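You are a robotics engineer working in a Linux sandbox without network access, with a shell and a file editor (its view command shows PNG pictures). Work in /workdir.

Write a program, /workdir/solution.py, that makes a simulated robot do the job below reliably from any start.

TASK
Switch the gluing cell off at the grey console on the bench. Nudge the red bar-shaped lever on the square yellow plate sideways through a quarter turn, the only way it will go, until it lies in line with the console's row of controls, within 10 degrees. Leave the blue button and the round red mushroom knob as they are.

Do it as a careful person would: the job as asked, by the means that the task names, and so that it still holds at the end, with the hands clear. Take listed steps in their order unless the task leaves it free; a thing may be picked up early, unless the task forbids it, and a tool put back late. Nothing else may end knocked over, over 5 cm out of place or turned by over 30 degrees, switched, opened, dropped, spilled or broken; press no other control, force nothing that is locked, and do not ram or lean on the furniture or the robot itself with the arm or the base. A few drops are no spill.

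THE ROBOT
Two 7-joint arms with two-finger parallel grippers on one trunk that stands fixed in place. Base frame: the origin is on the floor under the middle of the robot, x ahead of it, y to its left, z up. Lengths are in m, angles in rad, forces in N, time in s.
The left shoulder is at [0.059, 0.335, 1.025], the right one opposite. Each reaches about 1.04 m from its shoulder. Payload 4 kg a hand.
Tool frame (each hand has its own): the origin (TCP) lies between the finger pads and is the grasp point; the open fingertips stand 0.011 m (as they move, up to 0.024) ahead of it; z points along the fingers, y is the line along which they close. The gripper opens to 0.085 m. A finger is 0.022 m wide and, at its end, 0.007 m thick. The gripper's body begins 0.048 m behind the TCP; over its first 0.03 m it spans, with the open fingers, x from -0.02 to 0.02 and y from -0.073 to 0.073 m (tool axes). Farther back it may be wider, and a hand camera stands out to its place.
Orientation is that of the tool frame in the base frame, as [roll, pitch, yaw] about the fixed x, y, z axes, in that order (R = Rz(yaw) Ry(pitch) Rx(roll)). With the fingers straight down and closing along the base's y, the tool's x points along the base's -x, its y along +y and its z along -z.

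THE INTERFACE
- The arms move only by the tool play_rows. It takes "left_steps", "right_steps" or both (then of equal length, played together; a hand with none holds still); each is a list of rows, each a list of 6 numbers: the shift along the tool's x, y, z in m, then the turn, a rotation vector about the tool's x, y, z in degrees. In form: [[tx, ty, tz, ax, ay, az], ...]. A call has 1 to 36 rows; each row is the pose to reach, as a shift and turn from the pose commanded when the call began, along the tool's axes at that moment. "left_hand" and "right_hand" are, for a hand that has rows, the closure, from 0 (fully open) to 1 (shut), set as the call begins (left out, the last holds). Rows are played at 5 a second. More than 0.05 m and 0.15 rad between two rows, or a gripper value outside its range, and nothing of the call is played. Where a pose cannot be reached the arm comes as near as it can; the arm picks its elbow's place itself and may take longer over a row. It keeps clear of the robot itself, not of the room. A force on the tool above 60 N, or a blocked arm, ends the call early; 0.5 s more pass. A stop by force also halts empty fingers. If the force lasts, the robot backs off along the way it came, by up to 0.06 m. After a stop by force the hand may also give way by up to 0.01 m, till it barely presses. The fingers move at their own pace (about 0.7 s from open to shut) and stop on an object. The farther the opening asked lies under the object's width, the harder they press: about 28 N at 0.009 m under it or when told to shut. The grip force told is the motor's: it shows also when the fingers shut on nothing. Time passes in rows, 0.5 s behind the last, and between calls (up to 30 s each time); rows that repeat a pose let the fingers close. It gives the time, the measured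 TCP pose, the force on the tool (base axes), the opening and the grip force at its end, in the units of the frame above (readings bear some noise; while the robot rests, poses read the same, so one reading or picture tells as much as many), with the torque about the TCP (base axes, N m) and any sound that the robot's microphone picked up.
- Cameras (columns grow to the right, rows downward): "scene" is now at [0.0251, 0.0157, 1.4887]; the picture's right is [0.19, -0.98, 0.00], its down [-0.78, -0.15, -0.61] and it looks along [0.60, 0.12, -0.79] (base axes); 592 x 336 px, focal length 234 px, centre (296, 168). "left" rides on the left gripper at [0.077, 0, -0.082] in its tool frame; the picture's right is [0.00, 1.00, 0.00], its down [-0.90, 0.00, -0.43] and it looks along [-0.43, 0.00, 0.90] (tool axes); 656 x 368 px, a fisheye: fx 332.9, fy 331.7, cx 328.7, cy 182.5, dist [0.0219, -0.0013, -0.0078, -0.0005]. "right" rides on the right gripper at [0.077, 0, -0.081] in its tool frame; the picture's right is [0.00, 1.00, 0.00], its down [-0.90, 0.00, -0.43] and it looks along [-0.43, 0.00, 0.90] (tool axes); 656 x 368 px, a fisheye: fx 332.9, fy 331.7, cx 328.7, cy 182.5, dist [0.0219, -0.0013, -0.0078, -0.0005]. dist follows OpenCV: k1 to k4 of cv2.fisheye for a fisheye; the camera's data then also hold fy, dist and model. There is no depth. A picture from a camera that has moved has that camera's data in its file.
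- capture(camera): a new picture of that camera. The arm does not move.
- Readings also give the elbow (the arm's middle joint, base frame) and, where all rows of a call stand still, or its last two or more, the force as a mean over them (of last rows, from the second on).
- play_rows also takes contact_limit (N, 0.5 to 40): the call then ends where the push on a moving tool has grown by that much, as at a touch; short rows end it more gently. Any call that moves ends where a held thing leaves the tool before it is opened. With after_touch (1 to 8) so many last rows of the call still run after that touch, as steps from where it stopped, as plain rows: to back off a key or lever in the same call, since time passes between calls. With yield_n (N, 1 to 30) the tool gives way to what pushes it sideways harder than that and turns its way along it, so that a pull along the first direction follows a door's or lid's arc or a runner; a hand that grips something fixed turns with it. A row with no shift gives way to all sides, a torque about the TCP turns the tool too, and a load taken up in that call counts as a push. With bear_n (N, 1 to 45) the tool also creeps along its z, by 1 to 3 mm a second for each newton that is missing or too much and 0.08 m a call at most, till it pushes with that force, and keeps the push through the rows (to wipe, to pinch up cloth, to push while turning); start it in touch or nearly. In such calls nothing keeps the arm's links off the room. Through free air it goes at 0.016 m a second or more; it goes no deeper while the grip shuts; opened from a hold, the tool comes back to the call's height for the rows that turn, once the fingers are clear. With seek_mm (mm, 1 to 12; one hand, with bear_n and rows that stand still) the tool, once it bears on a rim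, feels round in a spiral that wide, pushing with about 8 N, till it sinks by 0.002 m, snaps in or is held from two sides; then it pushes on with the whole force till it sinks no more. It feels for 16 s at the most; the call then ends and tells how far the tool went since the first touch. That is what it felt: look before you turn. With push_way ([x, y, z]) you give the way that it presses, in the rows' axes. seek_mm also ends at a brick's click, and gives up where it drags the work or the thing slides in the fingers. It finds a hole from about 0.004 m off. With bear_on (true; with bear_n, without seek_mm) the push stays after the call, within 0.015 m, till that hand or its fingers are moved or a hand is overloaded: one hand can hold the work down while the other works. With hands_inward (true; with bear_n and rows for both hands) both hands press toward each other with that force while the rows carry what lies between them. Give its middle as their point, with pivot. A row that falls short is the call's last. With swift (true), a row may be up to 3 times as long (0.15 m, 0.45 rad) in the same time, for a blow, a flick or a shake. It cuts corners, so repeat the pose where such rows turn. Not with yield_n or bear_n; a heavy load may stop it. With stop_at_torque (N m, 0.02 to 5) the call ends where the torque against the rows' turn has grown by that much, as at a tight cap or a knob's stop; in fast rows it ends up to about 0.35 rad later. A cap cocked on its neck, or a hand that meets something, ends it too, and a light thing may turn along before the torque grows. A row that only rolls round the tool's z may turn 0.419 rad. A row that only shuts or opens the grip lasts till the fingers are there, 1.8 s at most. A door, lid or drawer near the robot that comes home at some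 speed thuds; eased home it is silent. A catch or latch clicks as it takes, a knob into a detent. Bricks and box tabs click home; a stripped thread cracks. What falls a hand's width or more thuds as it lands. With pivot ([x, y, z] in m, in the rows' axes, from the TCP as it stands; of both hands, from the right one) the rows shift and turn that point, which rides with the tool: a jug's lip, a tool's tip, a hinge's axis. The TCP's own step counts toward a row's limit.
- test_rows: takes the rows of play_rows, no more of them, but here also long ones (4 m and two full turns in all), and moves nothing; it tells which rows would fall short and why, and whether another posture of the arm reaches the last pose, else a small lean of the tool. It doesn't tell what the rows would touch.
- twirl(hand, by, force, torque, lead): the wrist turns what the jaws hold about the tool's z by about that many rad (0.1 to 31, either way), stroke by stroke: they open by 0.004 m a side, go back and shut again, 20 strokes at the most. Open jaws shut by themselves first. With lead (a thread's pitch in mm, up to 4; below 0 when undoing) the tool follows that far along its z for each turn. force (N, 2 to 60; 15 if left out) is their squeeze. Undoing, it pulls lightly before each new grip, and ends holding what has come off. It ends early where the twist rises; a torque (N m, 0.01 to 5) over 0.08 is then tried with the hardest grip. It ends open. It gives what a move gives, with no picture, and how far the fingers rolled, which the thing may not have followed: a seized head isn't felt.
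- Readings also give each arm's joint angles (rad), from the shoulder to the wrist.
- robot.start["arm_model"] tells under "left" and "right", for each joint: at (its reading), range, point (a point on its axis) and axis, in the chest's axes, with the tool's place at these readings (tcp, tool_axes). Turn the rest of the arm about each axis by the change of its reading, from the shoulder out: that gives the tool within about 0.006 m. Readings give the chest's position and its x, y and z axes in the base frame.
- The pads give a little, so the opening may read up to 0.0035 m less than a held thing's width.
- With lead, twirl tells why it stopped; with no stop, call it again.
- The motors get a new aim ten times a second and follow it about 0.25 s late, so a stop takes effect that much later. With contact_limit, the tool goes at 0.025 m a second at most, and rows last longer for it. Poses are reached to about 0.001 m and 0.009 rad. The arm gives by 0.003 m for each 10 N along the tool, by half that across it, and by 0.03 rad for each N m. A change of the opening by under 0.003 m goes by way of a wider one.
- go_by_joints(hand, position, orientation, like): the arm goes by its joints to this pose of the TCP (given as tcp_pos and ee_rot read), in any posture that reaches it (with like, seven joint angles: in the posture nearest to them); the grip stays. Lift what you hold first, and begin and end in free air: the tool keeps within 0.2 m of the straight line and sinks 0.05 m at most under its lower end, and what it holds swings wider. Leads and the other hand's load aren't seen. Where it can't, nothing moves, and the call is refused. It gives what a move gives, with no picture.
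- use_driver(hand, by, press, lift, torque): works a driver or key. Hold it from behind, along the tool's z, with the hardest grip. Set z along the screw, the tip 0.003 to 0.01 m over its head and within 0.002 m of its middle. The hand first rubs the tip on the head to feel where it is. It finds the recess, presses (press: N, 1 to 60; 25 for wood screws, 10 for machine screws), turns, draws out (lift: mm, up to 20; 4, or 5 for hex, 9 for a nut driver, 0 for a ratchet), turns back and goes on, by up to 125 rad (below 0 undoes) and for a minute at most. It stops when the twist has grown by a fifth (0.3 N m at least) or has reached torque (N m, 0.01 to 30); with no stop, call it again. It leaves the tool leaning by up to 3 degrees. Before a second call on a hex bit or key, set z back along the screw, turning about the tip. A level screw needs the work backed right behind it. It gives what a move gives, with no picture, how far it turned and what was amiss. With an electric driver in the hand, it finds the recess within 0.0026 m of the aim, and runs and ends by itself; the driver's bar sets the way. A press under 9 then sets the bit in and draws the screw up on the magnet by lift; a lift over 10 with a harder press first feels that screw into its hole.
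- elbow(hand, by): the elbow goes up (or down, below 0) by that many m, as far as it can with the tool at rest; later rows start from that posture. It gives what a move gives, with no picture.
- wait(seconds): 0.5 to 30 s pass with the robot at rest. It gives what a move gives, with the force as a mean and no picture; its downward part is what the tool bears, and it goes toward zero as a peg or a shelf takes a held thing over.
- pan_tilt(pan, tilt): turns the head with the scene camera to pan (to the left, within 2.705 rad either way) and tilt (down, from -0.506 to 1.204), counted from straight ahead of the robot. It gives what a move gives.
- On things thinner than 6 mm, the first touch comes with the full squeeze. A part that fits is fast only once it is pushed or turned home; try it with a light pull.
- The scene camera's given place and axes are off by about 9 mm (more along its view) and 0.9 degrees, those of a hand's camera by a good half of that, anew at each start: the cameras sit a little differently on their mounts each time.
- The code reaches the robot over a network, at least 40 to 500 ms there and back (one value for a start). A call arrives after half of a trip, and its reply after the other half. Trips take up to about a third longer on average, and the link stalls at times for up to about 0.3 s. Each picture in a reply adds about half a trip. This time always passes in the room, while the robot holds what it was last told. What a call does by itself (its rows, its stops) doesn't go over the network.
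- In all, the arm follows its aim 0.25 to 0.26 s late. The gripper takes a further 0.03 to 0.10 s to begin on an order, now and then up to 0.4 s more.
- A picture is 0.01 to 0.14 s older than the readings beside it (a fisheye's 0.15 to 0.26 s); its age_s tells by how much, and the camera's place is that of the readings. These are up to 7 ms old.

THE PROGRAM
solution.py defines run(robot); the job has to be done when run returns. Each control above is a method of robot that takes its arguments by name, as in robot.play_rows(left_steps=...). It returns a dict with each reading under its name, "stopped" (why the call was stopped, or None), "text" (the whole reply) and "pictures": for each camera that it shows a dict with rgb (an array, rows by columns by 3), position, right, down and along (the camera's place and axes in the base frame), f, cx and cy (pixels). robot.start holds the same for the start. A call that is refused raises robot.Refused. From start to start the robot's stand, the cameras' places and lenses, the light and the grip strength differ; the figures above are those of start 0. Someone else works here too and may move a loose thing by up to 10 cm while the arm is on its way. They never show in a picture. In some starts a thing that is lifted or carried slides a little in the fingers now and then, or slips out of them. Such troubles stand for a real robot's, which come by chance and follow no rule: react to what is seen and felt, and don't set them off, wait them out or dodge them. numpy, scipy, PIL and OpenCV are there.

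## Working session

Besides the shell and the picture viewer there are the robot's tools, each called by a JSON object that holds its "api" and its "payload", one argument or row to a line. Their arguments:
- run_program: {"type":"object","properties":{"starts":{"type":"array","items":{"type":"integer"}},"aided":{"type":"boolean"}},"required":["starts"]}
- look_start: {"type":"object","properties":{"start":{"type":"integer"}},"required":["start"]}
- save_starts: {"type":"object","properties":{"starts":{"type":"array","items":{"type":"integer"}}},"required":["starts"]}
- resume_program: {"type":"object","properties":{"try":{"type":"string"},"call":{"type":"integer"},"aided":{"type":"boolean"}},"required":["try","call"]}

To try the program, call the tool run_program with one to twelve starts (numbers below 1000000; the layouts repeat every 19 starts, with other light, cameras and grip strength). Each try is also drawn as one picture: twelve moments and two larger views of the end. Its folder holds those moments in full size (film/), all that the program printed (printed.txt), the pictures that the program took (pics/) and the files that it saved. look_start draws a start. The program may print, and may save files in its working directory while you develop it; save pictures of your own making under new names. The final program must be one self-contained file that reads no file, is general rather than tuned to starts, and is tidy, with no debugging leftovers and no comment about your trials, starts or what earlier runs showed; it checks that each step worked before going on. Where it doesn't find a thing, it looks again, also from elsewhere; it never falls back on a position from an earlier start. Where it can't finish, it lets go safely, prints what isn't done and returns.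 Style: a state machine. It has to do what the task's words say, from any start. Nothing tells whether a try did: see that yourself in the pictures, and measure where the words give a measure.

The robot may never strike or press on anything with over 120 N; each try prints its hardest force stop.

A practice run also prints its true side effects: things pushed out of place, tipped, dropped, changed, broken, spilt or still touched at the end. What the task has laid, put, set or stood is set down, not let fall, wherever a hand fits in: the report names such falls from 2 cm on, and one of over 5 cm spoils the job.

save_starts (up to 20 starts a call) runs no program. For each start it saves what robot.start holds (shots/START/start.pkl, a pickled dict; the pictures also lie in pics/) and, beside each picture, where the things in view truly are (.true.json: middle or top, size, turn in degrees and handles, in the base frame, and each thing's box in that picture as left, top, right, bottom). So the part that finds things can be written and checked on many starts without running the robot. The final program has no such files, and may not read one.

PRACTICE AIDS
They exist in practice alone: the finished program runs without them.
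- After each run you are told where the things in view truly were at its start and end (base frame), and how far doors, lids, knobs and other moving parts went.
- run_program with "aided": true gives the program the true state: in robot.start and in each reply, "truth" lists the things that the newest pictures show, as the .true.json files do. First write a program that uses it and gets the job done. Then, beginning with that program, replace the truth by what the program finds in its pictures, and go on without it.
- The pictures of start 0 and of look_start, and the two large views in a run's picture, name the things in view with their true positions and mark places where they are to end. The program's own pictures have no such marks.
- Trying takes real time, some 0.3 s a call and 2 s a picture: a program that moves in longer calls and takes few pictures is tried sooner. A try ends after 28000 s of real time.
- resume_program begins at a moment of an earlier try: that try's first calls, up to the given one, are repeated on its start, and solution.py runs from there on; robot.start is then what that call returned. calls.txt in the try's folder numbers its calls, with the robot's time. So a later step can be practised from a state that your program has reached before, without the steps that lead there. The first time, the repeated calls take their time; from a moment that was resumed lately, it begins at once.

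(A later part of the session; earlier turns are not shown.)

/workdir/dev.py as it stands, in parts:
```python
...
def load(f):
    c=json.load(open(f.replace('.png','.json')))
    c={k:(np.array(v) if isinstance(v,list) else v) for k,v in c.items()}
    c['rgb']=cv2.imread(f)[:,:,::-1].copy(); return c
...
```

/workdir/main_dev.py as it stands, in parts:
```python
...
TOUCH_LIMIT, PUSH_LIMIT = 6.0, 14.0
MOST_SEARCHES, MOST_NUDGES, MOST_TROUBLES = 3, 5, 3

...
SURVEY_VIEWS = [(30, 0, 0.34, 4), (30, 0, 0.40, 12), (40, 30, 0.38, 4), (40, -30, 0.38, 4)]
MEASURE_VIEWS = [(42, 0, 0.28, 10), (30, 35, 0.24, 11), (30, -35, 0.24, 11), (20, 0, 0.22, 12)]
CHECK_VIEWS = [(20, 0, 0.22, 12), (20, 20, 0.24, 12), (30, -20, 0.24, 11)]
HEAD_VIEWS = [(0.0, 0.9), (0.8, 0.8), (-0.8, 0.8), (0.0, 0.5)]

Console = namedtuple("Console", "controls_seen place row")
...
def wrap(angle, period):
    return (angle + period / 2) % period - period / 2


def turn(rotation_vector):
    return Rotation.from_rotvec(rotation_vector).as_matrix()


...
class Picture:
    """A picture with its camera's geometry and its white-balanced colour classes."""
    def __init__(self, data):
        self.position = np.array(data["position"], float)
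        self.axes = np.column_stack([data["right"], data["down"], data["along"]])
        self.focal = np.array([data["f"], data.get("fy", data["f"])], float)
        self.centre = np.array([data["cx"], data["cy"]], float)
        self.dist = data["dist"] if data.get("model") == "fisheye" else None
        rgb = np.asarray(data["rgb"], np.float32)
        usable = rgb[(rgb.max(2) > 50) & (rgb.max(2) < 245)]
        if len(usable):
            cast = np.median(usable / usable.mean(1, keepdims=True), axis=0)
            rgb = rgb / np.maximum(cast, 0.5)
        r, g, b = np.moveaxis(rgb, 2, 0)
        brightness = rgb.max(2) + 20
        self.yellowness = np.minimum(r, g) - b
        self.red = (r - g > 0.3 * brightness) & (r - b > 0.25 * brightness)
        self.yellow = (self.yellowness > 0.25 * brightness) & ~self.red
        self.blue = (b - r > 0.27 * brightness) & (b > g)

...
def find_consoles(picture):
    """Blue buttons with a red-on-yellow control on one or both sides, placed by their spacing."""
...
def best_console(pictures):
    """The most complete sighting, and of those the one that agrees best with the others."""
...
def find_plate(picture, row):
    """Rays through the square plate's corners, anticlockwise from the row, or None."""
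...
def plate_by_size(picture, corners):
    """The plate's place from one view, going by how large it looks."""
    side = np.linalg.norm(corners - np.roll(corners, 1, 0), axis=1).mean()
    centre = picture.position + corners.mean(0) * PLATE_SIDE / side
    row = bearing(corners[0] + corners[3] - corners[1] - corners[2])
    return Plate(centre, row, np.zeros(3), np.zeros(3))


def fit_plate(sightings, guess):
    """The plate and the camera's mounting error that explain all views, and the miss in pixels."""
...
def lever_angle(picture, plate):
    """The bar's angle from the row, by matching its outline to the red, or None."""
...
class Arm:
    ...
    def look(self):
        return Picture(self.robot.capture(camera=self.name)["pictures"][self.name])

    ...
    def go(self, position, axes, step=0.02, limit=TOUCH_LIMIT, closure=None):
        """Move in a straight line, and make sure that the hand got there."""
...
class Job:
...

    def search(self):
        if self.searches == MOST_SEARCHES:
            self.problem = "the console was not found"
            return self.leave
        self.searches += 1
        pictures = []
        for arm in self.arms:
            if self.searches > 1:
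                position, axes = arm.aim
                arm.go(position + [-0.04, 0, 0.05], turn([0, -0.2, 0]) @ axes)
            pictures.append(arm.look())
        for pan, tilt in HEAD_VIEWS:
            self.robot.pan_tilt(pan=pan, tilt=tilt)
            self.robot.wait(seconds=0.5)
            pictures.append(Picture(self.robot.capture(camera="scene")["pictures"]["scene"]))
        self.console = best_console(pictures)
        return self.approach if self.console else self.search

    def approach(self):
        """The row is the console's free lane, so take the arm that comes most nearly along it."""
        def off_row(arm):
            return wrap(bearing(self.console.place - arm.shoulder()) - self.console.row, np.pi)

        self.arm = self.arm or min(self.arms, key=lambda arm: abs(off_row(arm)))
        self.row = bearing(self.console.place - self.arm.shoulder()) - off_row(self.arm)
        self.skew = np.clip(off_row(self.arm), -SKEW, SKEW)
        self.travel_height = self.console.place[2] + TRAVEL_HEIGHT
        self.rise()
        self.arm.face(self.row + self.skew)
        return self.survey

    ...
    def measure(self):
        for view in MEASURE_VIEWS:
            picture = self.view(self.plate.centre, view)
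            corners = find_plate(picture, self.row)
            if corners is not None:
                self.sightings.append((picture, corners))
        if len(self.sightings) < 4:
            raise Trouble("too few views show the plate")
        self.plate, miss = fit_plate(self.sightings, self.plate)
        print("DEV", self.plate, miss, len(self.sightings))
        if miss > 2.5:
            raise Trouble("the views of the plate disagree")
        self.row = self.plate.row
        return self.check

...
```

View /workdir/runs/009_start1/film.png

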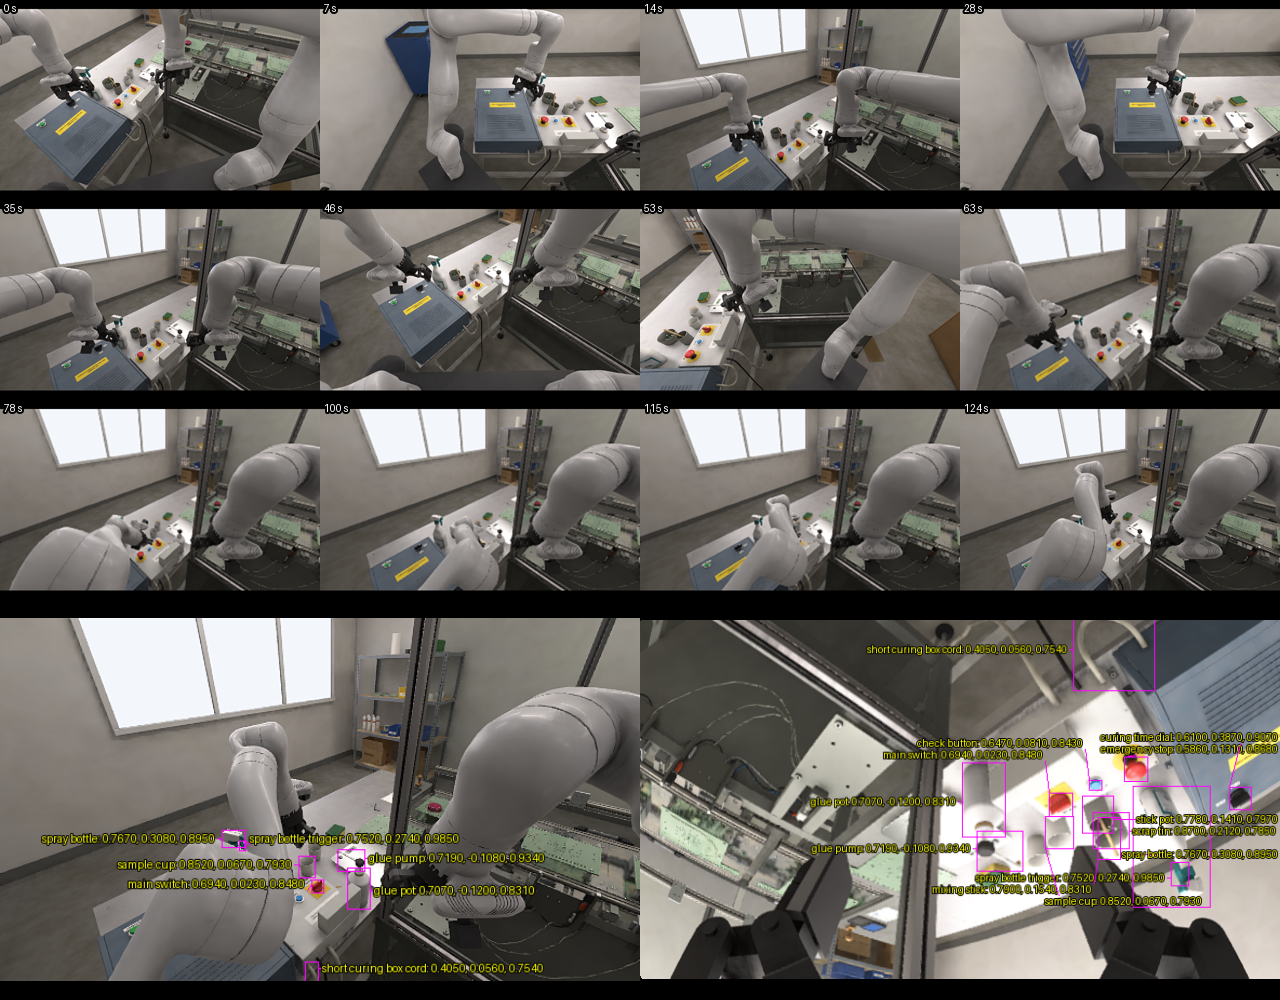

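```bash
cd /workdir; cat > t_robust.py <<'E'
import glob,sys,numpy as np,cv2,io,contextlib,importlib
from dev import load
S=importlib.import_module(sys.argv[1])
rng=np.random.default_rng(0)
def spoil(d,g,cast,blur,noise):
    d=dict(d);im=(d['rgb']/255.)**2.2*g*cast
    im=np.clip(im,0,1)**(1/2.2)*255
    if blur: im=cv2.GaussianBlur(im,(0,0),blur)
    d['rgb']=np.clip(im+rng.normal(0,noise,im.shape),0,255).astype(np.uint8);return d
for run in ('009_start0','009_start2','009_start1'):
    fs=[f for f in sorted(glob.glob(f'runs/{run}/pics/*_left.png'))][1:]
    if run.endswith('1'): fs=fs[3:]
    for g,cast,blur,noise in [(1,(1,1,1),0,0),(0.25,(1,1,1),1,6),(2.2,(1,1,1),1,4),(3.5,(1,1,1),0,4),(1,(1.35,1,.65),1.3,6),(1,(.65,1,1.4),1.3,6),(1.8,(.7,1.1,1.3),0.5,8),(1.8,(1.3,1,.7),0.5,8)]:
        P=[S.Picture(spoil(load(f),g,np.array(cast),blur,noise)) for f in fs]
        sg=[(p,c) for p in P[:5] if (c:=S.find_plate(p,-0.7)) is not None]
        if len(sg)<4: print(run,g,cast,'views',len(sg));continue
        pl,m=S.fit_plate(sg,S.plate_by_size(*sg[0]))
        with contextlib.redirect_stdout(io.StringIO()) as o:
            a=[S.lever_angle(p,pl) for p in P[5:]]
        print(run,g,cast,len(sg),pl.centre,round(m,2),[None if x is None else round(np.degrees(x)) for x in a],[l.split()[2][:4] for l in o.getvalue().splitlines()])
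E
python3 t_robust.py main_dev
```

```text
009_start0 1 (1, 1, 1) 5 [ 0.8007 -0.0132  0.8355] 0.27 [-90, -89, 1] ['0.95', '0.95', '0.95']
009_start0 0.25 (1, 1, 1) 5 [ 0.8007 -0.0133  0.8354] 0.58 [-90, -90, 1] ['0.93', '0.94', '0.93']
009_start0 2.2 (1, 1, 1) 5 [ 0.8004 -0.0131  0.8357] 0.38 [-89, 88, 0] ['0.94', '0.94', '0.94']
009_start0 3.5 (1, 1, 1) 5 [ 0.8003 -0.013   0.8358] 0.49 [89, 88, 0] ['0.92', '0.91', '0.91']
009_start0 1 (1.35, 1, 0.65) 5 [ 0.8011 -0.0133  0.835 ] 0.45 [-90, -90, 0] ['0.94', '0.95', '0.95']
009_start0 1 (0.65, 1, 1.4) 5 [ 0.8012 -0.0134  0.8348] 0.35 [-90, -90, 0] ['0.94', '0.94', '0.95']
009_start0 1.8 (0.7, 1.1, 1.3) 5 [ 0.8005 -0.0132  0.8356] 0.38 [-90, -90, 1] ['0.95', '0.94', '0.95']
009_start0 1.8 (1.3, 1, 0.7) 5 [ 0.8007 -0.0133  0.8352] 0.5 [-90, -88, -1] ['0.94', '0.94', '0.94']
009_start2 1 (1, 1, 1) 5 [ 0.7299 -0.0124  0.8361] 0.38 [-90, -52, -23, 0] ['0.95', '0.94', '0.95', '0.95']
009_start2 0.25 (1, 1, 1) 5 [ 0.7302 -0.0125  0.8356] 0.63 [88, -50, -22, 0] ['0.93', '0.94', '0.92', '0.93']
009_start2 2.2 (1, 1, 1) 5 [ 0.7297 -0.0122  0.8362] 0.51 [-89, -50, -23, 1] ['0.94', '0.93', '0.94', '0.94']
009_start2 3.5 (1, 1, 1) 5 [ 0.7294 -0.0121  0.8367] 0.51 [-88, -51, -23, 1] ['0.89', '0.89', '0.90', '0.91']
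009_start2 1 (1.35, 1, 0.65) 5 [ 0.7299 -0.0123  0.836 ] 0.62 [-90, -51, -23, 0] ['0.94', '0.94', '0.95', '0.95']
009_start2 1 (0.65, 1, 1.4) 5 [ 0.73   -0.0124  0.836 ] 0.55 [-90, -50, -24, 0] ['0.94', '0.94', '0.95', '0.94']
009_start2 1.8 (0.7, 1.1, 1.3) 5 [ 0.7296 -0.0122  0.8364] 0.33 [89, -50, -23, 0] ['0.94', '0.93', '0.94', '0.94']
009_start2 1.8 (1.3, 1, 0.7) 5 [ 0.7298 -0.0123  0.8361] 0.48 [89, -50, -23, 0] ['0.94', '0.94', '0.95', '0.95']
009_start1 1 (1, 1, 1) 5 [0.695  0.0228 0.8354] 0.21 [-90, -1] ['0.95', '0.95']
009_start1 0.25 (1, 1, 1) 5 [0.695  0.0228 0.8354] 0.48 [-90, -1] ['0.92', '0.94']
009_start1 2.2 (1, 1, 1) 4 [0.6944 0.0233 0.8369] 0.87 [-87, 0] ['0.86', '0.87']
009_start1 3.5 (1, 1, 1) views 2
009_start1 1 (1.35, 1, 0.65) 5 [0.695  0.0229 0.8353] 0.45 [89, -1] ['0.94', '0.94']
009_start1 1 (0.65, 1, 1.4) 5 [0.6945 0.0231 0.8368] 0.63 [89, -1] ['0.92', '0.92']
009_start1 1.8 (0.7, 1.1, 1.3) 5 [0.6941 0.0235 0.8376] 0.78 [-89, -1] ['0.87', '0.87']
009_start1 1.8 (1.3, 1, 0.7) 4 [0.6948 0.023  0.8357] 0.69 [-90, -2] ['0.90', '0.91']
```

```bash
cd /workdir; python3 - <<'E'
import pickle,os,numpy as np,json,glob
import main_dev as S
out=[]
for s in sorted(map(int,os.listdir('shots'))):
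    st=pickle.load(open(f'shots/{s}/start.pkl','rb'))
    im=st['pictures']['left']['rgb']; p=S.Picture(st['pictures']['left'])
    y=im[p.yellow]
    out.append((round(float((im.min(2)>250).mean()),3),round(im.mean()),s,np.median(y,0)))
out.sort(key=lambda o:o[1]);print(*out[:5],sep='\n');print(*out[-8:],sep='\n')
print([o for o in out if o[2] in(0,1,2)])
from dev import load
import cv2
fs=sorted(glob.glob('runs/009_start1/pics/*_left.png'))[4:]
T=[]
for f in fs[:4]:
    d=load(f);o=d['rgb'].copy();d['rgb']=(np.clip((d['rgb']/255.)**2.2*3.5,0,1)**(1/2.2)*255).astype(np.uint8)
    p=S.Picture(d);m=np.zeros_like(o);m[p.red]=(255,0,0);m[p.yellow]=(255,255,0)
    T.append(np.hstack([o[:250,130:530],d['rgb'][:250,130:530],m[:250,130:530]]))
cv2.imwrite('pics/a.png',np.vstack(T)[:,:,::-1])
E
```

```text
(0.0, 79, 117, array([206., 173.,  61.]))
(0.0, 81, 134, array([191., 177.,  59.]))
(0.0, 86, 133, array([229., 208.,  77.]))
(0.001, 87, 139, array([239., 209.,  78.]))
(0.0, 88, 3, array([205., 189.,  69.]))
(0.0, 124, 15, array([227., 221.,  99.]))
(0.0, 125, 7, array([235., 224., 103.]))
(0.011, 127, 5, array([254., 230.,  86.]))
(0.005, 129, 121, array([252., 220.,  81.]))
(0.021, 136, 1, array([254., 243., 102.]))
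(0.026, 139, 136, array([254., 252., 151.]))
(0.038, 140, 114, array([255., 255., 146.]))
(0.004, 144, 102, array([247., 243., 114.]))
[(0.0, 105, 0, array([241., 225.,  81.])), (0.0, 124, 2, array([228., 225., 106.])), (0.021, 136, 1, array([254., 243., 102.]))]
```

View /workdir/pics/a.png

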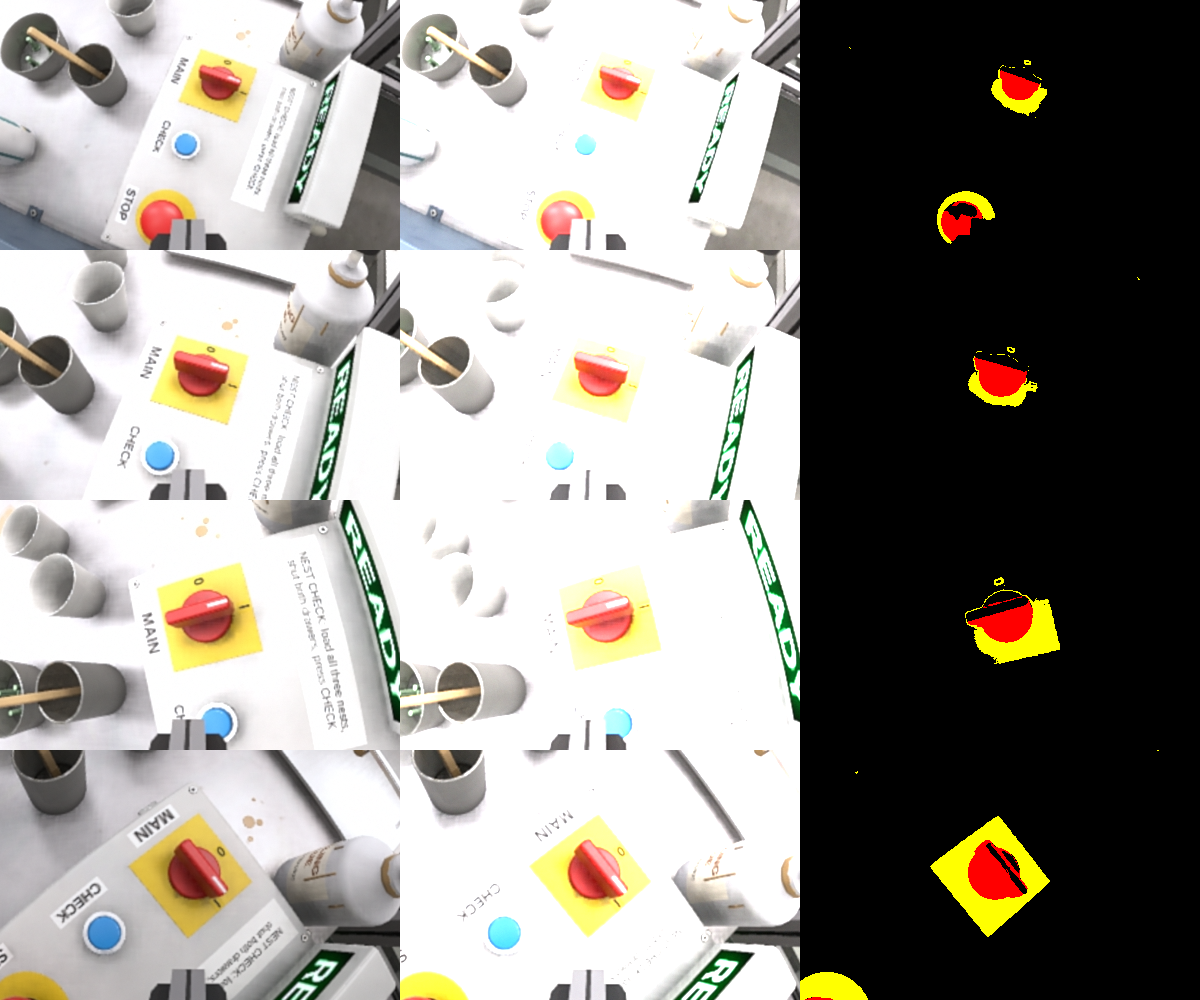

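```bash
cd /workdir; python3 - <<'E'
s=open('main_dev.py').read()
def rep(a,b):
    global s
    assert s.count(a)==1,(a,s.count(a))
    s=s.replace(a,b)
rep('''        usable = rgb[(rgb.max(2) > 50) & (rgb.max(2) < 245)]
        if len(usable):
            cast = np.median(usable / usable.mean(1, keepdims=True), axis=0)
            rgb = rgb / np.maximum(cast, 0.5)
        r, g, b = np.moveaxis(rgb, 2, 0)
        brightness = rgb.max(2) + 20
''','''        glare = rgb.max(2) > 248
        usable = rgb[(rgb.max(2) > 50) & ~glare]
        if len(usable):
            cast = np.median(usable / usable.mean(1, keepdims=True), axis=0).clip(0.5)
            rgb = np.minimum(rgb / cast, 255 / cast.max())
        r, g, b = np.moveaxis(rgb, 2, 0)
        # Colours are paler in glare, so less is asked of them there.
        brightness = (rgb.max(2) + 20) * np.where(glare, 0.55, 1.0)
''')
rep('''MEASURE_VIEWS = [(42, 0, 0.28, 10), (30, 35, 0.24, 11), (30, -35, 0.24, 11), (20, 0, 0.22, 12)]
''','''MEASURE_VIEWS = [(40, 0, 0.28, 10), (30, 35, 0.24, 11), (30, -35, 0.24, 11), (20, 0, 0.22, 12),
                 (25, -20, 0.27, 11), (25, 20, 0.27, 11), (25, -50, 0.25, 11)]
''')
rep('''HEAD_VIEWS = [(0.0, 0.9), (0.8, 0.8), (-0.8, 0.8), (0.0, 0.5)]
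''','''
# Searching: the head's pan and tilt, and the hands' shift (m) and forward lean (rad).
HEAD_VIEWS = [(0.8, 0.8), (-0.8, 0.8), (0.0, 0.5), (0.0, 0.9)]
HAND_PEEKS = [((0.0, 0.0, 0.05), 0.2), ((-0.06, 0.0, 0.02), 0.0), ((0.0, 0.0, 0.09), 0.1)]
''')
rep("MOST_SEARCHES, MOST_NUDGES, MOST_TROUBLES = 3, 5, 3","MOST_NUDGES, MOST_TROUBLES = 5, 3")
a=s.index("    def search(self):");b=s.index("    def approach(self):")
s=s[:a]+'''    def search(self):
        if self.searches == len(HAND_PEEKS):
            self.problem = "the console or its plate was not found"
            return self.leave
        offset, lean = HAND_PEEKS[self.searches]
        self.searches += 1
        before = [arm.aim for arm in self.arms]
        pictures = []
        for arm, (position, axes) in zip(self.arms, before):
            arm.go(position + offset, turn([0, -lean, 0]) @ axes)
            pictures.append(arm.look())
        for pan, tilt in HEAD_VIEWS:
            self.robot.pan_tilt(pan=pan, tilt=tilt)
            self.robot.wait(seconds=0.5)
            pictures.append(Picture(self.robot.capture(camera="scene")["pictures"]["scene"]))
        for arm, pose in zip(self.arms, before):
            arm.go(*pose)
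        self.console = best_console(pictures)
        return self.approach if self.console else self.search

'''+s[b:]
rep('''                self.sightings.append((picture, corners))
        if len(self.sightings) < 4:''','''                self.sightings.append((picture, corners))
            if len(self.sightings) == 5:
                break
        if len(self.sightings) < 4:''')
open('main_dev.py','w').write(s)
open('solution.py','w').write(s)
E
python3 t_robust.py main_dev | grep -E "start1|3.5|0.25"
cat > t_coarse.py <<'E'
import pickle,json,glob,numpy as np,os
import main_dev as S
E_=[];n={}
for s in sorted(map(int,os.listdir('shots'))):
    st=pickle.load(open(f'shots/{s}/start.pkl','rb'))
    th={}
    for f in glob.glob(f'shots/{s}/pics/*.true.json'):
        for t in json.load(open(f))['things']: th[t['name']]=t
    b=np.array(th['main switch']['centre'])+[-0.047,0.059,-0.005]
    P=[S.Picture(p) for p in st['pictures'].values()]
    for p in P:
        for c in S.find_consoles(p):
            if np.linalg.norm(c.place-b)>0.11: print('far',s,c)
    r=S.best_console(P);n[r.controls_seen]=n.get(r.controls_seen,0)+1
    E_.append([*(r.place-b),np.degrees(S.wrap(r.row+np.pi/4,np.pi))])
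E_=np.array(E_);print(n,E_.min(0).round(3),E_.max(0).round(3))
E
python3 t_coarse.py
```

```text
009_start0 1 (1, 1, 1) 5 [ 0.8007 -0.0132  0.8355] 0.28 [-90, -89, 1] ['0.95', '0.95', '0.95']
009_start0 0.25 (1, 1, 1) 5 [ 0.8007 -0.0133  0.8354] 0.58 [-90, -90, 1] ['0.93', '0.94', '0.93']
009_start0 3.5 (1, 1, 1) 5 [ 0.8    -0.0128  0.8364] 0.42 [-89, -89, 2] ['0.93', '0.92', '0.91']
009_start2 0.25 (1, 1, 1) 5 [ 0.7302 -0.0125  0.8356] 0.63 [88, -50, -22, 0] ['0.93', '0.94', '0.92', '0.93']
009_start2 3.5 (1, 1, 1) 5 [ 0.7292 -0.012   0.8369] 0.52 [89, -51, -23, 1] ['0.90', '0.91', '0.91', '0.92']
009_start2 1 (1.35, 1, 0.65) 5 [ 0.73   -0.0125  0.8357] 0.67 [89, -50, -23, 1] ['0.81', '0.94', '0.94', '0.93']
009_start1 1 (1, 1, 1) 5 [0.695  0.0228 0.8353] 0.23 [89, -1] ['0.95', '0.95']
009_start1 0.25 (1, 1, 1) 5 [0.695  0.0228 0.8354] 0.48 [-90, -1] ['0.92', '0.94']
009_start1 2.2 (1, 1, 1) 5 [0.6941 0.0235 0.8376] 0.83 [-88, -3] ['0.88', '0.90']
009_start1 3.5 (1, 1, 1) views 3
009_start1 1 (1.35, 1, 0.65) 5 [0.6949 0.0231 0.836 ] 0.7 [None, 0] ['0.76', '0.81']
009_start1 1 (0.65, 1, 1.4) 5 [0.6947 0.023  0.8362] 0.53 [89, 1] ['0.93', '0.93']
009_start1 1.8 (0.7, 1.1, 1.3) 5 [0.6943 0.0234 0.8372] 0.73 [-89, -1] ['0.86', '0.87']
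009_start1 1.8 (1.3, 1, 0.7) 5 [0.6942 0.0234 0.8374] 1.07 [87, -1] ['0.86', '0.85']
far 113 Console(controls_seen=1, place=array([0.70055547, 0.1680629 , 0.68111071]), row=np.float64(-0.6220189761451419))
far 113 Console(controls_seen=1, place=array([0.49855994, 0.08595397, 0.89474404]), row=np.float64(-0.04029817195134196))
{2: 59} [-0.032 -0.019 -0.023 -3.337] [0.028 0.021 0.048 7.504]
```

{"api": "run_program", "payload": {
  "starts": [136,114,117,134,102,9]
}}

```text
start 136: the program ran to its end; ended at 65 s after 23 calls; force stops 0; side effects: none; picture: runs/010_start136/film.png
truly, at the start (base frame, m): main switch middle [0.8, -0.013, 0.848], turned to 90.0 degrees (shut 0.0, open 90.0); emergency stop middle [0.692, 0.095, 0.868], slid to 0.0 (shut 0.0, open 0.007); curing time dial middle [0.716, 0.352, 0.907], turned to 0.0 degrees (shut 0.0, open 90.0); short curing box cord middle [0.511, 0.021, 0.754]; check button middle [0.753, 0.046, 0.843], slid to -0.0 (shut 0.0, open 0.004); curing start button middle [0.603, 0.472, 0.903], slid to -0.0 (shut 0.0, open 0.004); glue pump middle [0.825, -0.143, 0.934], slid to -0.0 (shut 0.0, open 0.013); glue pot middle [0.813, -0.156, 0.831], turned 135.0 degrees; spray bottle middle [0.873, 0.272, 0.895], turned 65.0 degrees; mixing stick middle [0.896, 0.118, 0.831], turned 135.0 degrees; stick pot middle [0.884, 0.106, 0.797], turned 135.0 degrees
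truly, at the end (base frame, m): main switch middle [0.8, -0.013, 0.848], turned to 0.0 degrees (shut 0.0, open 90.0); emergency stop middle [0.692, 0.095, 0.868], slid to 0.0 (shut 0.0, open 0.007); check button middle [0.753, 0.046, 0.843], slid to -0.0 (shut 0.0, open 0.004); glue pump middle [0.825, -0.143, 0.934], slid to -0.0 (shut 0.0, open 0.013); spray bottle trigger middle [0.858, 0.239, 0.985], turned to -0.0 degrees (shut 0.0, open 20.0); mixing stick middle [0.896, 0.118, 0.831], turned 135.0 degrees; glue pot middle [0.813, -0.156, 0.831], turned 135.0 degrees; stick pot middle [0.884, 0.106, 0.797], turned 135.0 degrees; curing time dial middle [0.716, 0.352, 0.907], turned to 0.0 degrees (shut 0.0, open 90.0); short curing box cord middle [0.511, 0.021, 0.754]; spray bottle middle [0.873, 0.272, 0.895], turned 65.0 degrees; sample cup middle [0.958, 0.032, 0.793], turned 135.0 degrees; sprue offcut middle [0.971, 0.159, 0.779], turned 135.0 degrees; sprue offcut middle [0.963, 0.189, 0.779], turned 135.0 degrees; scrap tin middle [0.976, 0.177, 0.785], turned 135.0 degrees; sprue offcut middle [0.993, 0.182, 0.779], turned 135.0 degrees
truly, parts that move: main switch turns from 0 (shut) to 90 (open) degrees: 90 at the start, -0 to 90 on the way, 0 at the end; emergency stop slides from 0 (shut) to 7 (open) mm: 0 at the start, 0 to 0 on the way, 0 at the end; curing time dial turns from 0 (shut) to 90 (open) degrees: 0 at the start, 0 to 0 on the way, 0 at the end; check button slides from 0 (shut) to 4 (open) mm: -0 at the start, -0 to -0 on the way, -0 at the end; curing start button slides from 0 (shut) to 4 (open) mm: -0 at the start, -0 to -0 on the way, -0 at the end; glue pump slides from 0 (shut) to 13 (open) mm: -0 at the start, -0 to -0 on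 the way, -0 at the end; spray bottle trigger turns from 0 (shut) to 20 (open) degrees: -0 at the start, -0 to -0 on the way, -0 at the end; curing drawer slides from 0 (shut) to 360 (open) mm: 0 at the start, 0 to 0 on the way, 0 at the end
DEV [0.237, 0.538, -0.199, 1.251, 0.112, 0.841, -0.01] [0.686 0.088 1.055]
DEV [0.375, 0.572, -0.103, 1.527, 0.185, 0.351, -0.159] [0.69  0.034 0.984]
DEV [0.265, 0.757, -0.314, 1.173, 0.33, 0.73, 0.414] [0.727 0.028 0.965]
DEV [0.452, 0.733, -0.005, 1.176, 0.024, 0.709, -0.648] [0.718 0.009 0.965]
DEV [0.386, 0.913, -0.147, 0.777, 0.136, 1.11, -0.061] [0.739 0.011 0.957]
DEV Plate(centre=array([ 0.79976253, -0.013348  ,  0.83581484]), row=np.float64(-0.7805749056271231), camera_shift=array([-0.00146267,  0.00356064,  0.00583301]), camera_turn=array([-2.85716014e-03, -3.96615800e-03,  6.30137321e-05])) 0.18890307828169006 5
DEV [0.38, 0.902, -0.147, 0.819, 0.136, 1.08, -0.063] [0.736 0.016 0.951]
DEV iou 0.9487433119014432 0.80051537331653
The lever stands 89 degrees from the row.
DEV None [-3.5, -3.0, 0.5] [-0.00181491 -0.00231986  0.00050055] 48.6 True
DEV [0.37, 0.899, -0.173, 0.831, 0.161, 1.07, -0.073] [0.736 0.016 0.951]
DEV iou 0.9502428837335997 0.7968307529315748
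The lever stands 1 degrees from the row.
Done: the lever lies in line with the row of controls.

start 114: the program ran to its end; ended at 74 s after 23 calls; force stops 0; side effects: none; picture: runs/010_start114/film.png
truly, at the start (base frame, m): main switch middle [0.8, -0.013, 0.848], turned to 90.0 degrees (shut 0.0, open 90.0); curing time dial middle [0.716, 0.352, 0.907], turned to 0.0 degrees (shut 0.0, open 90.0); curing start button middle [0.603, 0.472, 0.903], slid to -0.0 (shut 0.0, open 0.004); emergency stop middle [0.692, 0.095, 0.868], slid to 0.0 (shut 0.0, open 0.007); glue pump middle [0.825, -0.143, 0.934], slid to -0.0 (shut 0.0, open 0.013); short curing box cord middle [0.511, 0.021, 0.754]; glue pot middle [0.813, -0.156, 0.831], turned 135.0 degrees; spray bottle middle [0.873, 0.272, 0.895], turned 65.0 degrees
truly, at the end (base frame, m): main switch middle [0.8, -0.013, 0.848], turned to 0.0 degrees (shut 0.0, open 90.0); emergency stop middle [0.692, 0.095, 0.868], slid to 0.0 (shut 0.0, open 0.007); glue pump middle [0.825, -0.143, 0.934], slid to -0.0 (shut 0.0, open 0.013); check button middle [0.753, 0.046, 0.843], slid to -0.0 (shut 0.0, open 0.004); mixing stick middle [0.896, 0.118, 0.831], turned 135.0 degrees; glue pot middle [0.813, -0.156, 0.831], turned 135.0 degrees; stick pot middle [0.884, 0.106, 0.797], turned 135.0 degrees; short curing box cord middle [0.511, 0.021, 0.754]; curing time dial middle [0.716, 0.352, 0.907], turned to 0.0 degrees (shut 0.0, open 90.0); spray bottle middle [0.873, 0.272, 0.895], turned 65.0 degrees; sample cup middle [0.958, 0.032, 0.793], turned 135.0 degrees; sprue offcut middle [0.971, 0.159, 0.779], turned 135.0 degrees
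truly, parts that move: main switch turns from 0 (shut) to 90 (open) degrees: 90 at the start, -0 to 90 on the way, 0 at the end; curing time dial turns from 0 (shut) to 90 (open) degrees: 0 at the start, 0 to 0 on the way, 0 at the end; curing start button slides from 0 (shut) to 4 (open) mm: -0 at the start, -0 to -0 on the way, -0 at the end; emergency stop slides from 0 (shut) to 7 (open) mm: 0 at the start, 0 to 0 on the way, 0 at the end; glue pump slides from 0 (shut) to 13 (open) mm: -0 at the start, -0 to -0 on the way, -0 at the end; check button slides from 0 (shut) to 4 (open) mm: -0 at the start, -0 to -0 on the way, -0 at the end; spray bottle trigger turns from 0 (shut) to 20 (open) degrees: -0 at the start, -0 to -0 on the way, -0 at the end; curing drawer slides from 0 (shut) to 360 (open) mm: 0 at the start, 0 to 0 on the way, 0 at the end
DEV [0.211, 0.473, -0.309, 1.288, 0.199, 0.883, -0.12] [0.654 0.074 1.08 ]
DEV [0.314, 0.586, -0.192, 1.55, 0.309, 0.33, -0.246] [0.687 0.034 0.973]
DEV [0.192, 0.782, -0.456, 1.204, 0.48, 0.716, 0.328] [0.723 0.028 0.954]
DEV [0.382, 0.74, -0.14, 1.213, 0.162, 0.674, -0.724] [0.714 0.01  0.954]
DEV [0.337, 0.923, -0.286, 0.817, 0.267, 1.079, -0.113] [0.735 0.011 0.946]
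DEV Plate(centre=array([ 0.80032418, -0.01364657,  0.83479751]), row=np.float64(-0.7897357558138136), camera_shift=array([-0.00436173, -0.0004335 , -0.00353759]), camera_turn=array([ 0.00093064, -0.00297672, -0.003966  ])) 0.21699909995659855 5
DEV [0.328, 0.92, -0.288, 0.806, 0.264, 1.091, -0.103] [0.737 0.016 0.95 ]
DEV iou 0.9482883864523745 0.8057022638348615
The lever stands 89 degrees from the row.
DEV None [-4.0, -2.7, 1.2] [-0.00218246 -0.00244491  0.00051789] 55.2 True
DEV [0.328, 0.922, -0.3, 0.803, 0.278, 1.096, -0.119] [0.737 0.016 0.95 ]
DEV iou 0.9529167627392207 0.8046479114852422
The lever stands 0 degrees from the row.
Done: the lever lies in line with the row of controls.

start 117: the program ran to its end; ended at 77 s after 23 calls; force stops 0; side effects: none; picture: runs/010_start117/film.png
truly, at the start (base frame, m): main switch middle [0.8, -0.013, 0.848], turned to 90.0 degrees (shut 0.0, open 90.0); emergency stop middle [0.692, 0.095, 0.868], slid to 0.0 (shut 0.0, open 0.007); short curing box cord middle [0.511, 0.021, 0.754]; glue pump middle [0.825, -0.143, 0.934], slid to -0.0 (shut 0.0, open 0.013); curing time dial middle [0.716, 0.352, 0.907], turned to 0.0 degrees (shut 0.0, open 90.0); glue pot middle [0.813, -0.156, 0.831], turned 135.0 degrees; curing start button middle [0.603, 0.472, 0.903], slid to -0.0 (shut 0.0, open 0.004); check button middle [0.753, 0.046, 0.843], slid to -0.0 (shut 0.0, open 0.004); spray bottle trigger middle [0.858, 0.239, 0.985], turned to -0.0 degrees (shut 0.0, open 20.0)
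truly, at the end (base frame, m): main switch middle [0.8, -0.013, 0.848], turned to 0.0 degrees (shut 0.0, open 90.0); emergency stop middle [0.692, 0.095, 0.868], slid to 0.0 (shut 0.0, open 0.007); glue pump middle [0.825, -0.143, 0.934], slid to -0.0 (shut 0.0, open 0.013); spray bottle trigger middle [0.858, 0.239, 0.985], turned to -0.0 degrees (shut 0.0, open 20.0); check button middle [0.753, 0.046, 0.843], slid to -0.0 (shut 0.0, open 0.004); mixing stick middle [0.896, 0.118, 0.831], turned 135.0 degrees; short curing box cord middle [0.511, 0.021, 0.754]; glue pot middle [0.813, -0.156, 0.831], turned 135.0 degrees; stick pot middle [0.884, 0.106, 0.797], turned 135.0 degrees; curing time dial middle [0.716, 0.352, 0.907], turned to 0.0 degrees (shut 0.0, open 90.0); spray bottle middle [0.873, 0.272, 0.895], turned 65.0 degrees; sample cup middle [0.958, 0.032, 0.793], turned 135.0 degrees
truly, parts that move: main switch turns from 0 (shut) to 90 (open) degrees: 90 at the start, -0 to 90 on the way, 0 at the end; emergency stop slides from 0 (shut) to 7 (open) mm: 0 at the start, 0 to 0 on the way, 0 at the end; glue pump slides from 0 (shut) to 13 (open) mm: -0 at the start, -0 to -0 on the way, -0 at the end; curing time dial turns from 0 (shut) to 90 (open) degrees: 0 at the start, 0 to 0 on the way, 0 at the end; curing start button slides from 0 (shut) to 4 (open) mm: -0 at the start, -0 to -0 on the way, -0 at the end; check button slides from 0 (shut) to 4 (open) mm: -0 at the start, -0 to -0 on the way, -0 at the end; spray bottle trigger turns from 0 (shut) to 20 (open) degrees: -0 at the start, -0 to -0 on the way, -0 at the end; curing drawer slides from 0 (shut) to 360 (open) mm: 0 at the start, 0 to 0 on the way, 0 at the end
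DEV [0.293, 0.457, -0.143, 1.168, 0.065, 1.002, -0.005] [0.661 0.084 1.119]
DEV [0.384, 0.578, -0.077, 1.543, 0.133, 0.328, -0.115] [0.691 0.037 0.976]
DEV [0.278, 0.759, -0.281, 1.189, 0.298, 0.702, 0.431] [0.727 0.03  0.957]
DEV [0.471, 0.735, 0.035, 1.201, -0.014, 0.682, -0.621] [0.719 0.014 0.957]
DEV [0.393, 0.918, -0.113, 0.789, 0.103, 1.091, -0.042] [0.74  0.015 0.949]
DEV Plate(centre=array([ 0.80122027, -0.01272862,  0.83575563]), row=np.float64(-0.7829555405149694), camera_shift=array([-0.00152623, -0.00264789, -0.00333454]), camera_turn=array([-0.00842599,  0.00057793,  0.00102372])) 0.2996796977141626 5
DEV [0.391, 0.911, -0.113, 0.794, 0.103, 1.093, -0.04] [0.739 0.016 0.952]
DEV iou 0.9484974614645748 0.8131219977192354
The lever stands 90 degrees from the row.
DEV None [-4.5, -3.1, 0.4] [-0.00294808 -0.00377128 -0.00014024] 57.9 True
DEV [0.393, 0.908, -0.108, 0.801, 0.099, 1.089, -0.04] [0.739 0.016 0.952]
DEV iou 0.9591760822057934 0.8110310573892108
The lever stands 1 degrees from the row.
Done: the lever lies in line with the row of controls.

start 134: the program ran to its end; ended at 65 s after 23 calls; force stops 0; side effects: none; picture: runs/010_start134/film.png
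truly, at the start (base frame, m): main switch middle [0.694, 0.023, 0.848], turned to 90.0 degrees (shut 0.0, open 90.0); emergency stop middle [0.586, 0.131, 0.868], slid to 0.0 (shut 0.0, open 0.007); curing time dial middle [0.61, 0.387, 0.907], turned to 0.0 degrees (shut 0.0, open 90.0); glue pump middle [0.719, -0.108, 0.934], slid to -0.0 (shut 0.0, open 0.013); check button middle [0.647, 0.081, 0.843], slid to -0.0 (shut 0.0, open 0.004); spray bottle trigger middle [0.752, 0.274, 0.985], turned to -0.0 degrees (shut 0.0, open 20.0); short curing box cord middle [0.405, 0.056, 0.754]; curing start button middle [0.497, 0.507, 0.903], slid to -0.0 (shut 0.0, open 0.004); glue pot middle [0.707, -0.12, 0.831], turned 135.0 degrees; spray bottle middle [0.767, 0.308, 0.895], turned 65.0 degrees
truly, at the end (base frame, m): main switch middle [0.694, 0.023, 0.848], turned to 0.0 degrees (shut 0.0, open 90.0); emergency stop middle [0.586, 0.131, 0.868], slid to 0.0 (shut 0.0, open 0.007); check button middle [0.647, 0.081, 0.843], slid to -0.0 (shut 0.0, open 0.004); glue pump middle [0.719, -0.108, 0.934], slid to -0.0 (shut 0.0, open 0.013); spray bottle trigger middle [0.752, 0.274, 0.985], turned to -0.0 degrees (shut 0.0, open 20.0); mixing stick middle [0.79, 0.154, 0.831], turned 135.0 degrees; glue pot middle [0.707, -0.12, 0.831], turned 135.0 degrees; stick pot middle [0.778, 0.141, 0.797], turned 135.0 degrees; curing time dial middle [0.61, 0.387, 0.907], turned to 0.0 degrees (shut 0.0, open 90.0); spray bottle middle [0.767, 0.308, 0.895], turned 65.0 degrees; sample cup middle [0.852, 0.067, 0.793], turned 135.0 degrees; short curing box cord middle [0.405, 0.056, 0.754]; sprue offcut middle [0.865, 0.195, 0.779], turned 135.0 degrees; sprue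 offcut middle [0.857, 0.225, 0.779], turned 135.0 degrees; scrap tin middle [0.87, 0.212, 0.785], turned 135.0 degrees
truly, parts that move: main switch turns from 0 (shut) to 90 (open) degrees: 90 at the start, -0 to 90 on the way, 0 at the end; emergency stop slides from 0 (shut) to 7 (open) mm: 0 at the start, 0 to 0 on the way, 0 at the end; curing time dial turns from 0 (shut) to 90 (open) degrees: 0 at the start, 0 to 0 on the way, 0 at the end; glue pump slides from 0 (shut) to 13 (open) mm: -0 at the start, -0 to -0 on the way, -0 at the end; check button slides from 0 (shut) to 4 (open) mm: -0 at the start, -0 to -0 on the way, -0 at the end; spray bottle trigger turns from 0 (shut) to 20 (open) degrees: -0 at the start, -0 to -0 on the way, -0 at the end; curing start button slides from 0 (shut) to 4 (open) mm: -0 at the start, -0 to -0 on the way, -0 at the end; curing drawer slides from 0 (shut) to 360 (open) mm: 0 at the start, 0 to 0 on the way, 0 at the end
DEV [-0.11, 0.302, -0.653, 1.628, 0.318, 0.761, -0.248] [0.572 0.121 1.07 ]
DEV [0.248, 0.374, -0.291, 1.906, 0.665, 0.22, -0.649] [0.584 0.071 0.98 ]
DEV [0.016, 0.592, -0.668, 1.616, 0.717, 0.604, 0.033] [0.62  0.064 0.961]
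DEV [0.246, 0.524, -0.353, 1.628, 0.424, 0.522, -0.993] [0.612 0.047 0.961]
DEV [0.155, 0.684, -0.548, 1.347, 0.489, 0.874, -0.361] [0.632 0.048 0.953]
DEV Plate(centre=array([0.69440471, 0.02281667, 0.83618775]), row=np.float64(-0.7842220016541653), camera_shift=array([-0.00268498,  0.00254115,  0.00091384]), camera_turn=array([ 0.00076171, -0.00275863, -0.00466362])) 0.37482391041000357 5
DEV [0.145, 0.679, -0.55, 1.361, 0.487, 0.866, -0.356] [0.632 0.052 0.952]
DEV iou 0.9337184826906714 0.795809054640302
The lever stands 90 degrees from the row.
DEV None [-2.1, -3.5, 0.2] [-0.00221949 -0.00353364 -0.00017236] 47.7 True
DEV [0.14, 0.682, -0.562, 1.354, 0.494, 0.876, -0.36] [0.632 0.052 0.952]
DEV iou 0.9619752632304933 0.807085012904553
The lever stands 1 degrees from the row.
Done: the lever lies in line with the row of controls.

start 102: the program ran to its end; ended at 64 s after 23 calls; force stops 0; side effects: none; picture: runs/010_start102/film.png
truly, at the start (base frame, m): main switch middle [0.694, 0.023, 0.848], turned to 90.0 degrees (shut 0.0, open 90.0); emergency stop middle [0.586, 0.131, 0.868], slid to 0.0 (shut 0.0, open 0.007); check button middle [0.647, 0.081, 0.843], slid to -0.0 (shut 0.0, open 0.004); curing time dial middle [0.61, 0.387, 0.907], turned to 0.0 degrees (shut 0.0, open 90.0); spray bottle trigger middle [0.752, 0.274, 0.985], turned to -0.0 degrees (shut 0.0, open 20.0); glue pump middle [0.719, -0.108, 0.934], slid to -0.0 (shut 0.0, open 0.013); short curing box cord middle [0.405, 0.056, 0.754]; spray bottle middle [0.767, 0.308, 0.895], turned 65.0 degrees; mixing stick middle [0.79, 0.154, 0.831], turned 135.0 degrees; curing start button middle [0.497, 0.507, 0.903], slid to -0.0 (shut 0.0, open 0.004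); glue pot middle [0.707, -0.12, 0.831], turned 135.0 degrees; stick pot middle [0.778, 0.141, 0.797], turned 135.0 degrees; sample cup middle [0.852, 0.067, 0.793], turned 135.0 degrees; scrap tin middle [0.87, 0.212, 0.785], turned 135.0 degrees
truly, at the end (base frame, m): main switch middle [0.694, 0.023, 0.848], turned to 0.0 degrees (shut 0.0, open 90.0); emergency stop middle [0.586, 0.131, 0.868], slid to 0.0 (shut 0.0, open 0.007); glue pump middle [0.719, -0.108, 0.934], slid to -0.0 (shut 0.0, open 0.013); check button middle [0.647, 0.081, 0.843], slid to -0.0 (shut 0.0, open 0.004); spray bottle trigger middle [0.752, 0.274, 0.985], turned to -0.0 degrees (shut 0.0, open 20.0); mixing stick middle [0.79, 0.154, 0.831], turned 135.0 degrees; glue pot middle [0.707, -0.12, 0.831], turned 135.0 degrees; short curing box cord middle [0.405, 0.056, 0.754]; stick pot middle [0.778, 0.141, 0.797], turned 135.0 degrees; curing time dial middle [0.61, 0.387, 0.907], turned to 0.0 degrees (shut 0.0, open 90.0); spray bottle middle [0.767, 0.308, 0.895], turned 65.0 degrees; sample cup middle [0.852, 0.067, 0.793], turned 135.0 degrees; sprue offcut middle [0.865, 0.195, 0.779], turned 135.0 degrees
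truly, parts that move: main switch turns from 0 (shut) to 90 (open) degrees: 90 at the start, -0 to 90 on the way, 0 at the end; emergency stop slides from 0 (shut) to 7 (open) mm: 0 at the start, 0 to 0 on the way, 0 at the end; check button slides from 0 (shut) to 4 (open) mm: -0 at the start, -0 to -0 on the way, -0 at the end; curing time dial turns from 0 (shut) to 90 (open) degrees: 0 at the start, 0 to 0 on the way, 0 at the end; spray bottle trigger turns from 0 (shut) to 20 (open) degrees: -0 at the start, -0 to -0 on the way, -0 at the end; glue pump slides from 0 (shut) to 13 (open) mm: -0 at the start, -0 to -0 on the way, -0 at the end; curing start button slides from 0 (shut) to 4 (open) mm: -0 at the start, -0 to -0 on the way, -0 at the end; curing drawer slides from 0 (shut) to 360 (open) mm: 0 at the start, 0 to 0 on the way, 0 at the end
DEV [0.175, 0.215, -0.26, 1.621, 0.087, 0.796, -0.063] [0.561 0.124 1.087]
DEV [0.314, 0.358, -0.15, 1.922, 0.232, 0.171, -0.201] [0.587 0.082 0.979]
DEV [0.147, 0.527, -0.4, 1.637, 0.394, 0.51, 0.319] [0.623 0.075 0.96 ]
DEV [0.429, 0.489, -0.042, 1.651, 0.063, 0.478, -0.67] [0.614 0.058 0.96 ]
DEV [0.29, 0.63, -0.253, 1.368, 0.209, 0.815, -0.136] [0.635 0.059 0.952]
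DEV Plate(centre=array([0.69337994, 0.02347951, 0.83688833]), row=np.float64(-0.7930790600407535), camera_shift=array([ 0.00202311, -0.00103123, -0.00200151]), camera_turn=array([-0.0072502 ,  0.00838985,  0.00295128])) 0.32387312604767104 5
DEV [0.302, 0.625, -0.25, 1.374, 0.211, 0.813, -0.148] [0.631 0.054 0.953]
DEV iou 0.9497906045156591 0.8077177044794857
The lever stands 90 degrees from the row.
DEV None [-4.6, -2.8, -0.7] [-0.00230417 -0.00251632  0.00082706] 46.6 True
DEV [0.304, 0.627, -0.243, 1.367, 0.199, 0.822, -0.136] [0.631 0.054 0.953]
DEV iou 0.9597751462931392 0.8068232025976343
The lever stands 0 degrees from the row.
Done: the lever lies in line with the row of controls.

start 9: the program ran to its end; ended at 68 s after 23 calls; force stops 0; side effects: none; picture: runs/010_start9/film.png
truly, at the start (base frame, m): main switch middle [0.8, -0.013, 0.848], turned to 90.0 degrees (shut 0.0, open 90.0); emergency stop middle [0.692, 0.095, 0.868], slid to 0.0 (shut 0.0, open 0.007); short curing box cord middle [0.511, 0.021, 0.754]; glue pump middle [0.825, -0.143, 0.934], slid to -0.0 (shut 0.0, open 0.013); curing time dial middle [0.716, 0.352, 0.907], turned to 0.0 degrees (shut 0.0, open 90.0); glue pot middle [0.813, -0.156, 0.831], turned 135.0 degrees; check button middle [0.753, 0.046, 0.843], slid to -0.0 (shut 0.0, open 0.004); curing start button middle [0.603, 0.472, 0.903], slid to -0.0 (shut 0.0, open 0.004); spray bottle trigger middle [0.858, 0.239, 0.985], turned to -0.0 degrees (shut 0.0, open 20.0)
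truly, at the end (base frame, m): main switch middle [0.8, -0.013, 0.848], turned to 0.0 degrees (shut 0.0, open 90.0); emergency stop middle [0.692, 0.095, 0.868], slid to 0.0 (shut 0.0, open 0.007); check button middle [0.753, 0.046, 0.843], slid to -0.0 (shut 0.0, open 0.004); glue pump middle [0.825, -0.143, 0.934], slid to -0.0 (shut 0.0, open 0.013); spray bottle trigger middle [0.858, 0.239, 0.985], turned to -0.0 degrees (shut 0.0, open 20.0); mixing stick middle [0.896, 0.118, 0.831], turned 135.0 degrees; glue pot middle [0.813, -0.156, 0.831], turned 135.0 degrees; stick pot middle [0.884, 0.106, 0.797], turned 135.0 degrees; curing time dial middle [0.716, 0.352, 0.907], turned to 0.0 degrees (shut 0.0, open 90.0); short curing box cord middle [0.511, 0.021, 0.754]; spray bottle middle [0.873, 0.272, 0.895], turned 65.0 degrees; sample cup middle [0.958, 0.032, 0.793], turned 135.0 degrees; sprue offcut middle [0.971, 0.159, 0.779], turned 135.0 degrees; scrap tin middle [0.976, 0.177, 0.785], turned 135.0 degrees; sprue offcut middle [0.993, 0.182, 0.779], turned 135.0 degrees; sample cup middle [1.047, 0.0, 0.793], turned 135.0 degrees
truly, parts that move: main switch turns from 0 (shut) to 90 (open) degrees: 90 at the start, -0 to 90 on the way, 0 at the end; emergency stop slides from 0 (shut) to 7 (open) mm: 0 at the start, 0 to 0 on the way, 0 at the end; glue pump slides from 0 (shut) to 13 (open) mm: -0 at the start, -0 to -0 on the way, -0 at the end; curing time dial turns from 0 (shut) to 90 (open) degrees: 0 at the start, 0 to 0 on the way, 0 at the end; check button slides from 0 (shut) to 4 (open) mm: -0 at the start, -0 to -0 on the way, -0 at the end; curing start button slides from 0 (shut) to 4 (open) mm: -0 at the start, -0 to -0 on the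 way, -0 at the end; spray bottle trigger turns from 0 (shut) to 20 (open) degrees: -0 at the start, -0 to -0 on the way, -0 at the end; curing drawer slides from 0 (shut) to 360 (open) mm: 0 at the start, 0 to 0 on the way, 0 at the end
DEV [0.257, 0.607, -0.173, 1.152, 0.079, 0.867, 0.042] [0.713 0.077 1.047]
DEV [0.386, 0.576, -0.077, 1.553, 0.136, 0.319, -0.113] [0.689 0.039 0.975]
DEV [0.274, 0.754, -0.283, 1.203, 0.302, 0.693, 0.429] [0.726 0.032 0.956]
DEV [0.459, 0.731, 0.024, 1.208, -0.019, 0.682, -0.607] [0.717 0.015 0.955]
DEV [0.387, 0.906, -0.115, 0.819, 0.105, 1.072, -0.042] [0.738 0.016 0.948]
DEV Plate(centre=array([ 0.80038282, -0.01175359,  0.8364944 ]), row=np.float64(-0.784492178340253), camera_shift=array([-0.00168619, -0.00137698, -0.00269406]), camera_turn=array([-0.00344717,  0.00025629,  0.00053306])) 0.28737668421176193 5
DEV [0.387, 0.901, -0.117, 0.813, 0.105, 1.08, -0.04] [0.738 0.018 0.952]
DEV iou 0.9456080310289756 0.807273155982986
The lever stands 89 degrees from the row.
DEV None [-2.9, -2.5, 0.2] [-0.00269482 -0.00316703  0.00122099] 51.6 True
DEV [0.389, 0.902, -0.112, 0.812, 0.101, 1.082, -0.037] [0.738 0.018 0.952]
DEV iou 0.9491242702251876 0.8030204397392585
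The lever stands 1 degrees from the row.
Done: the lever lies in line with the row of controls.
```

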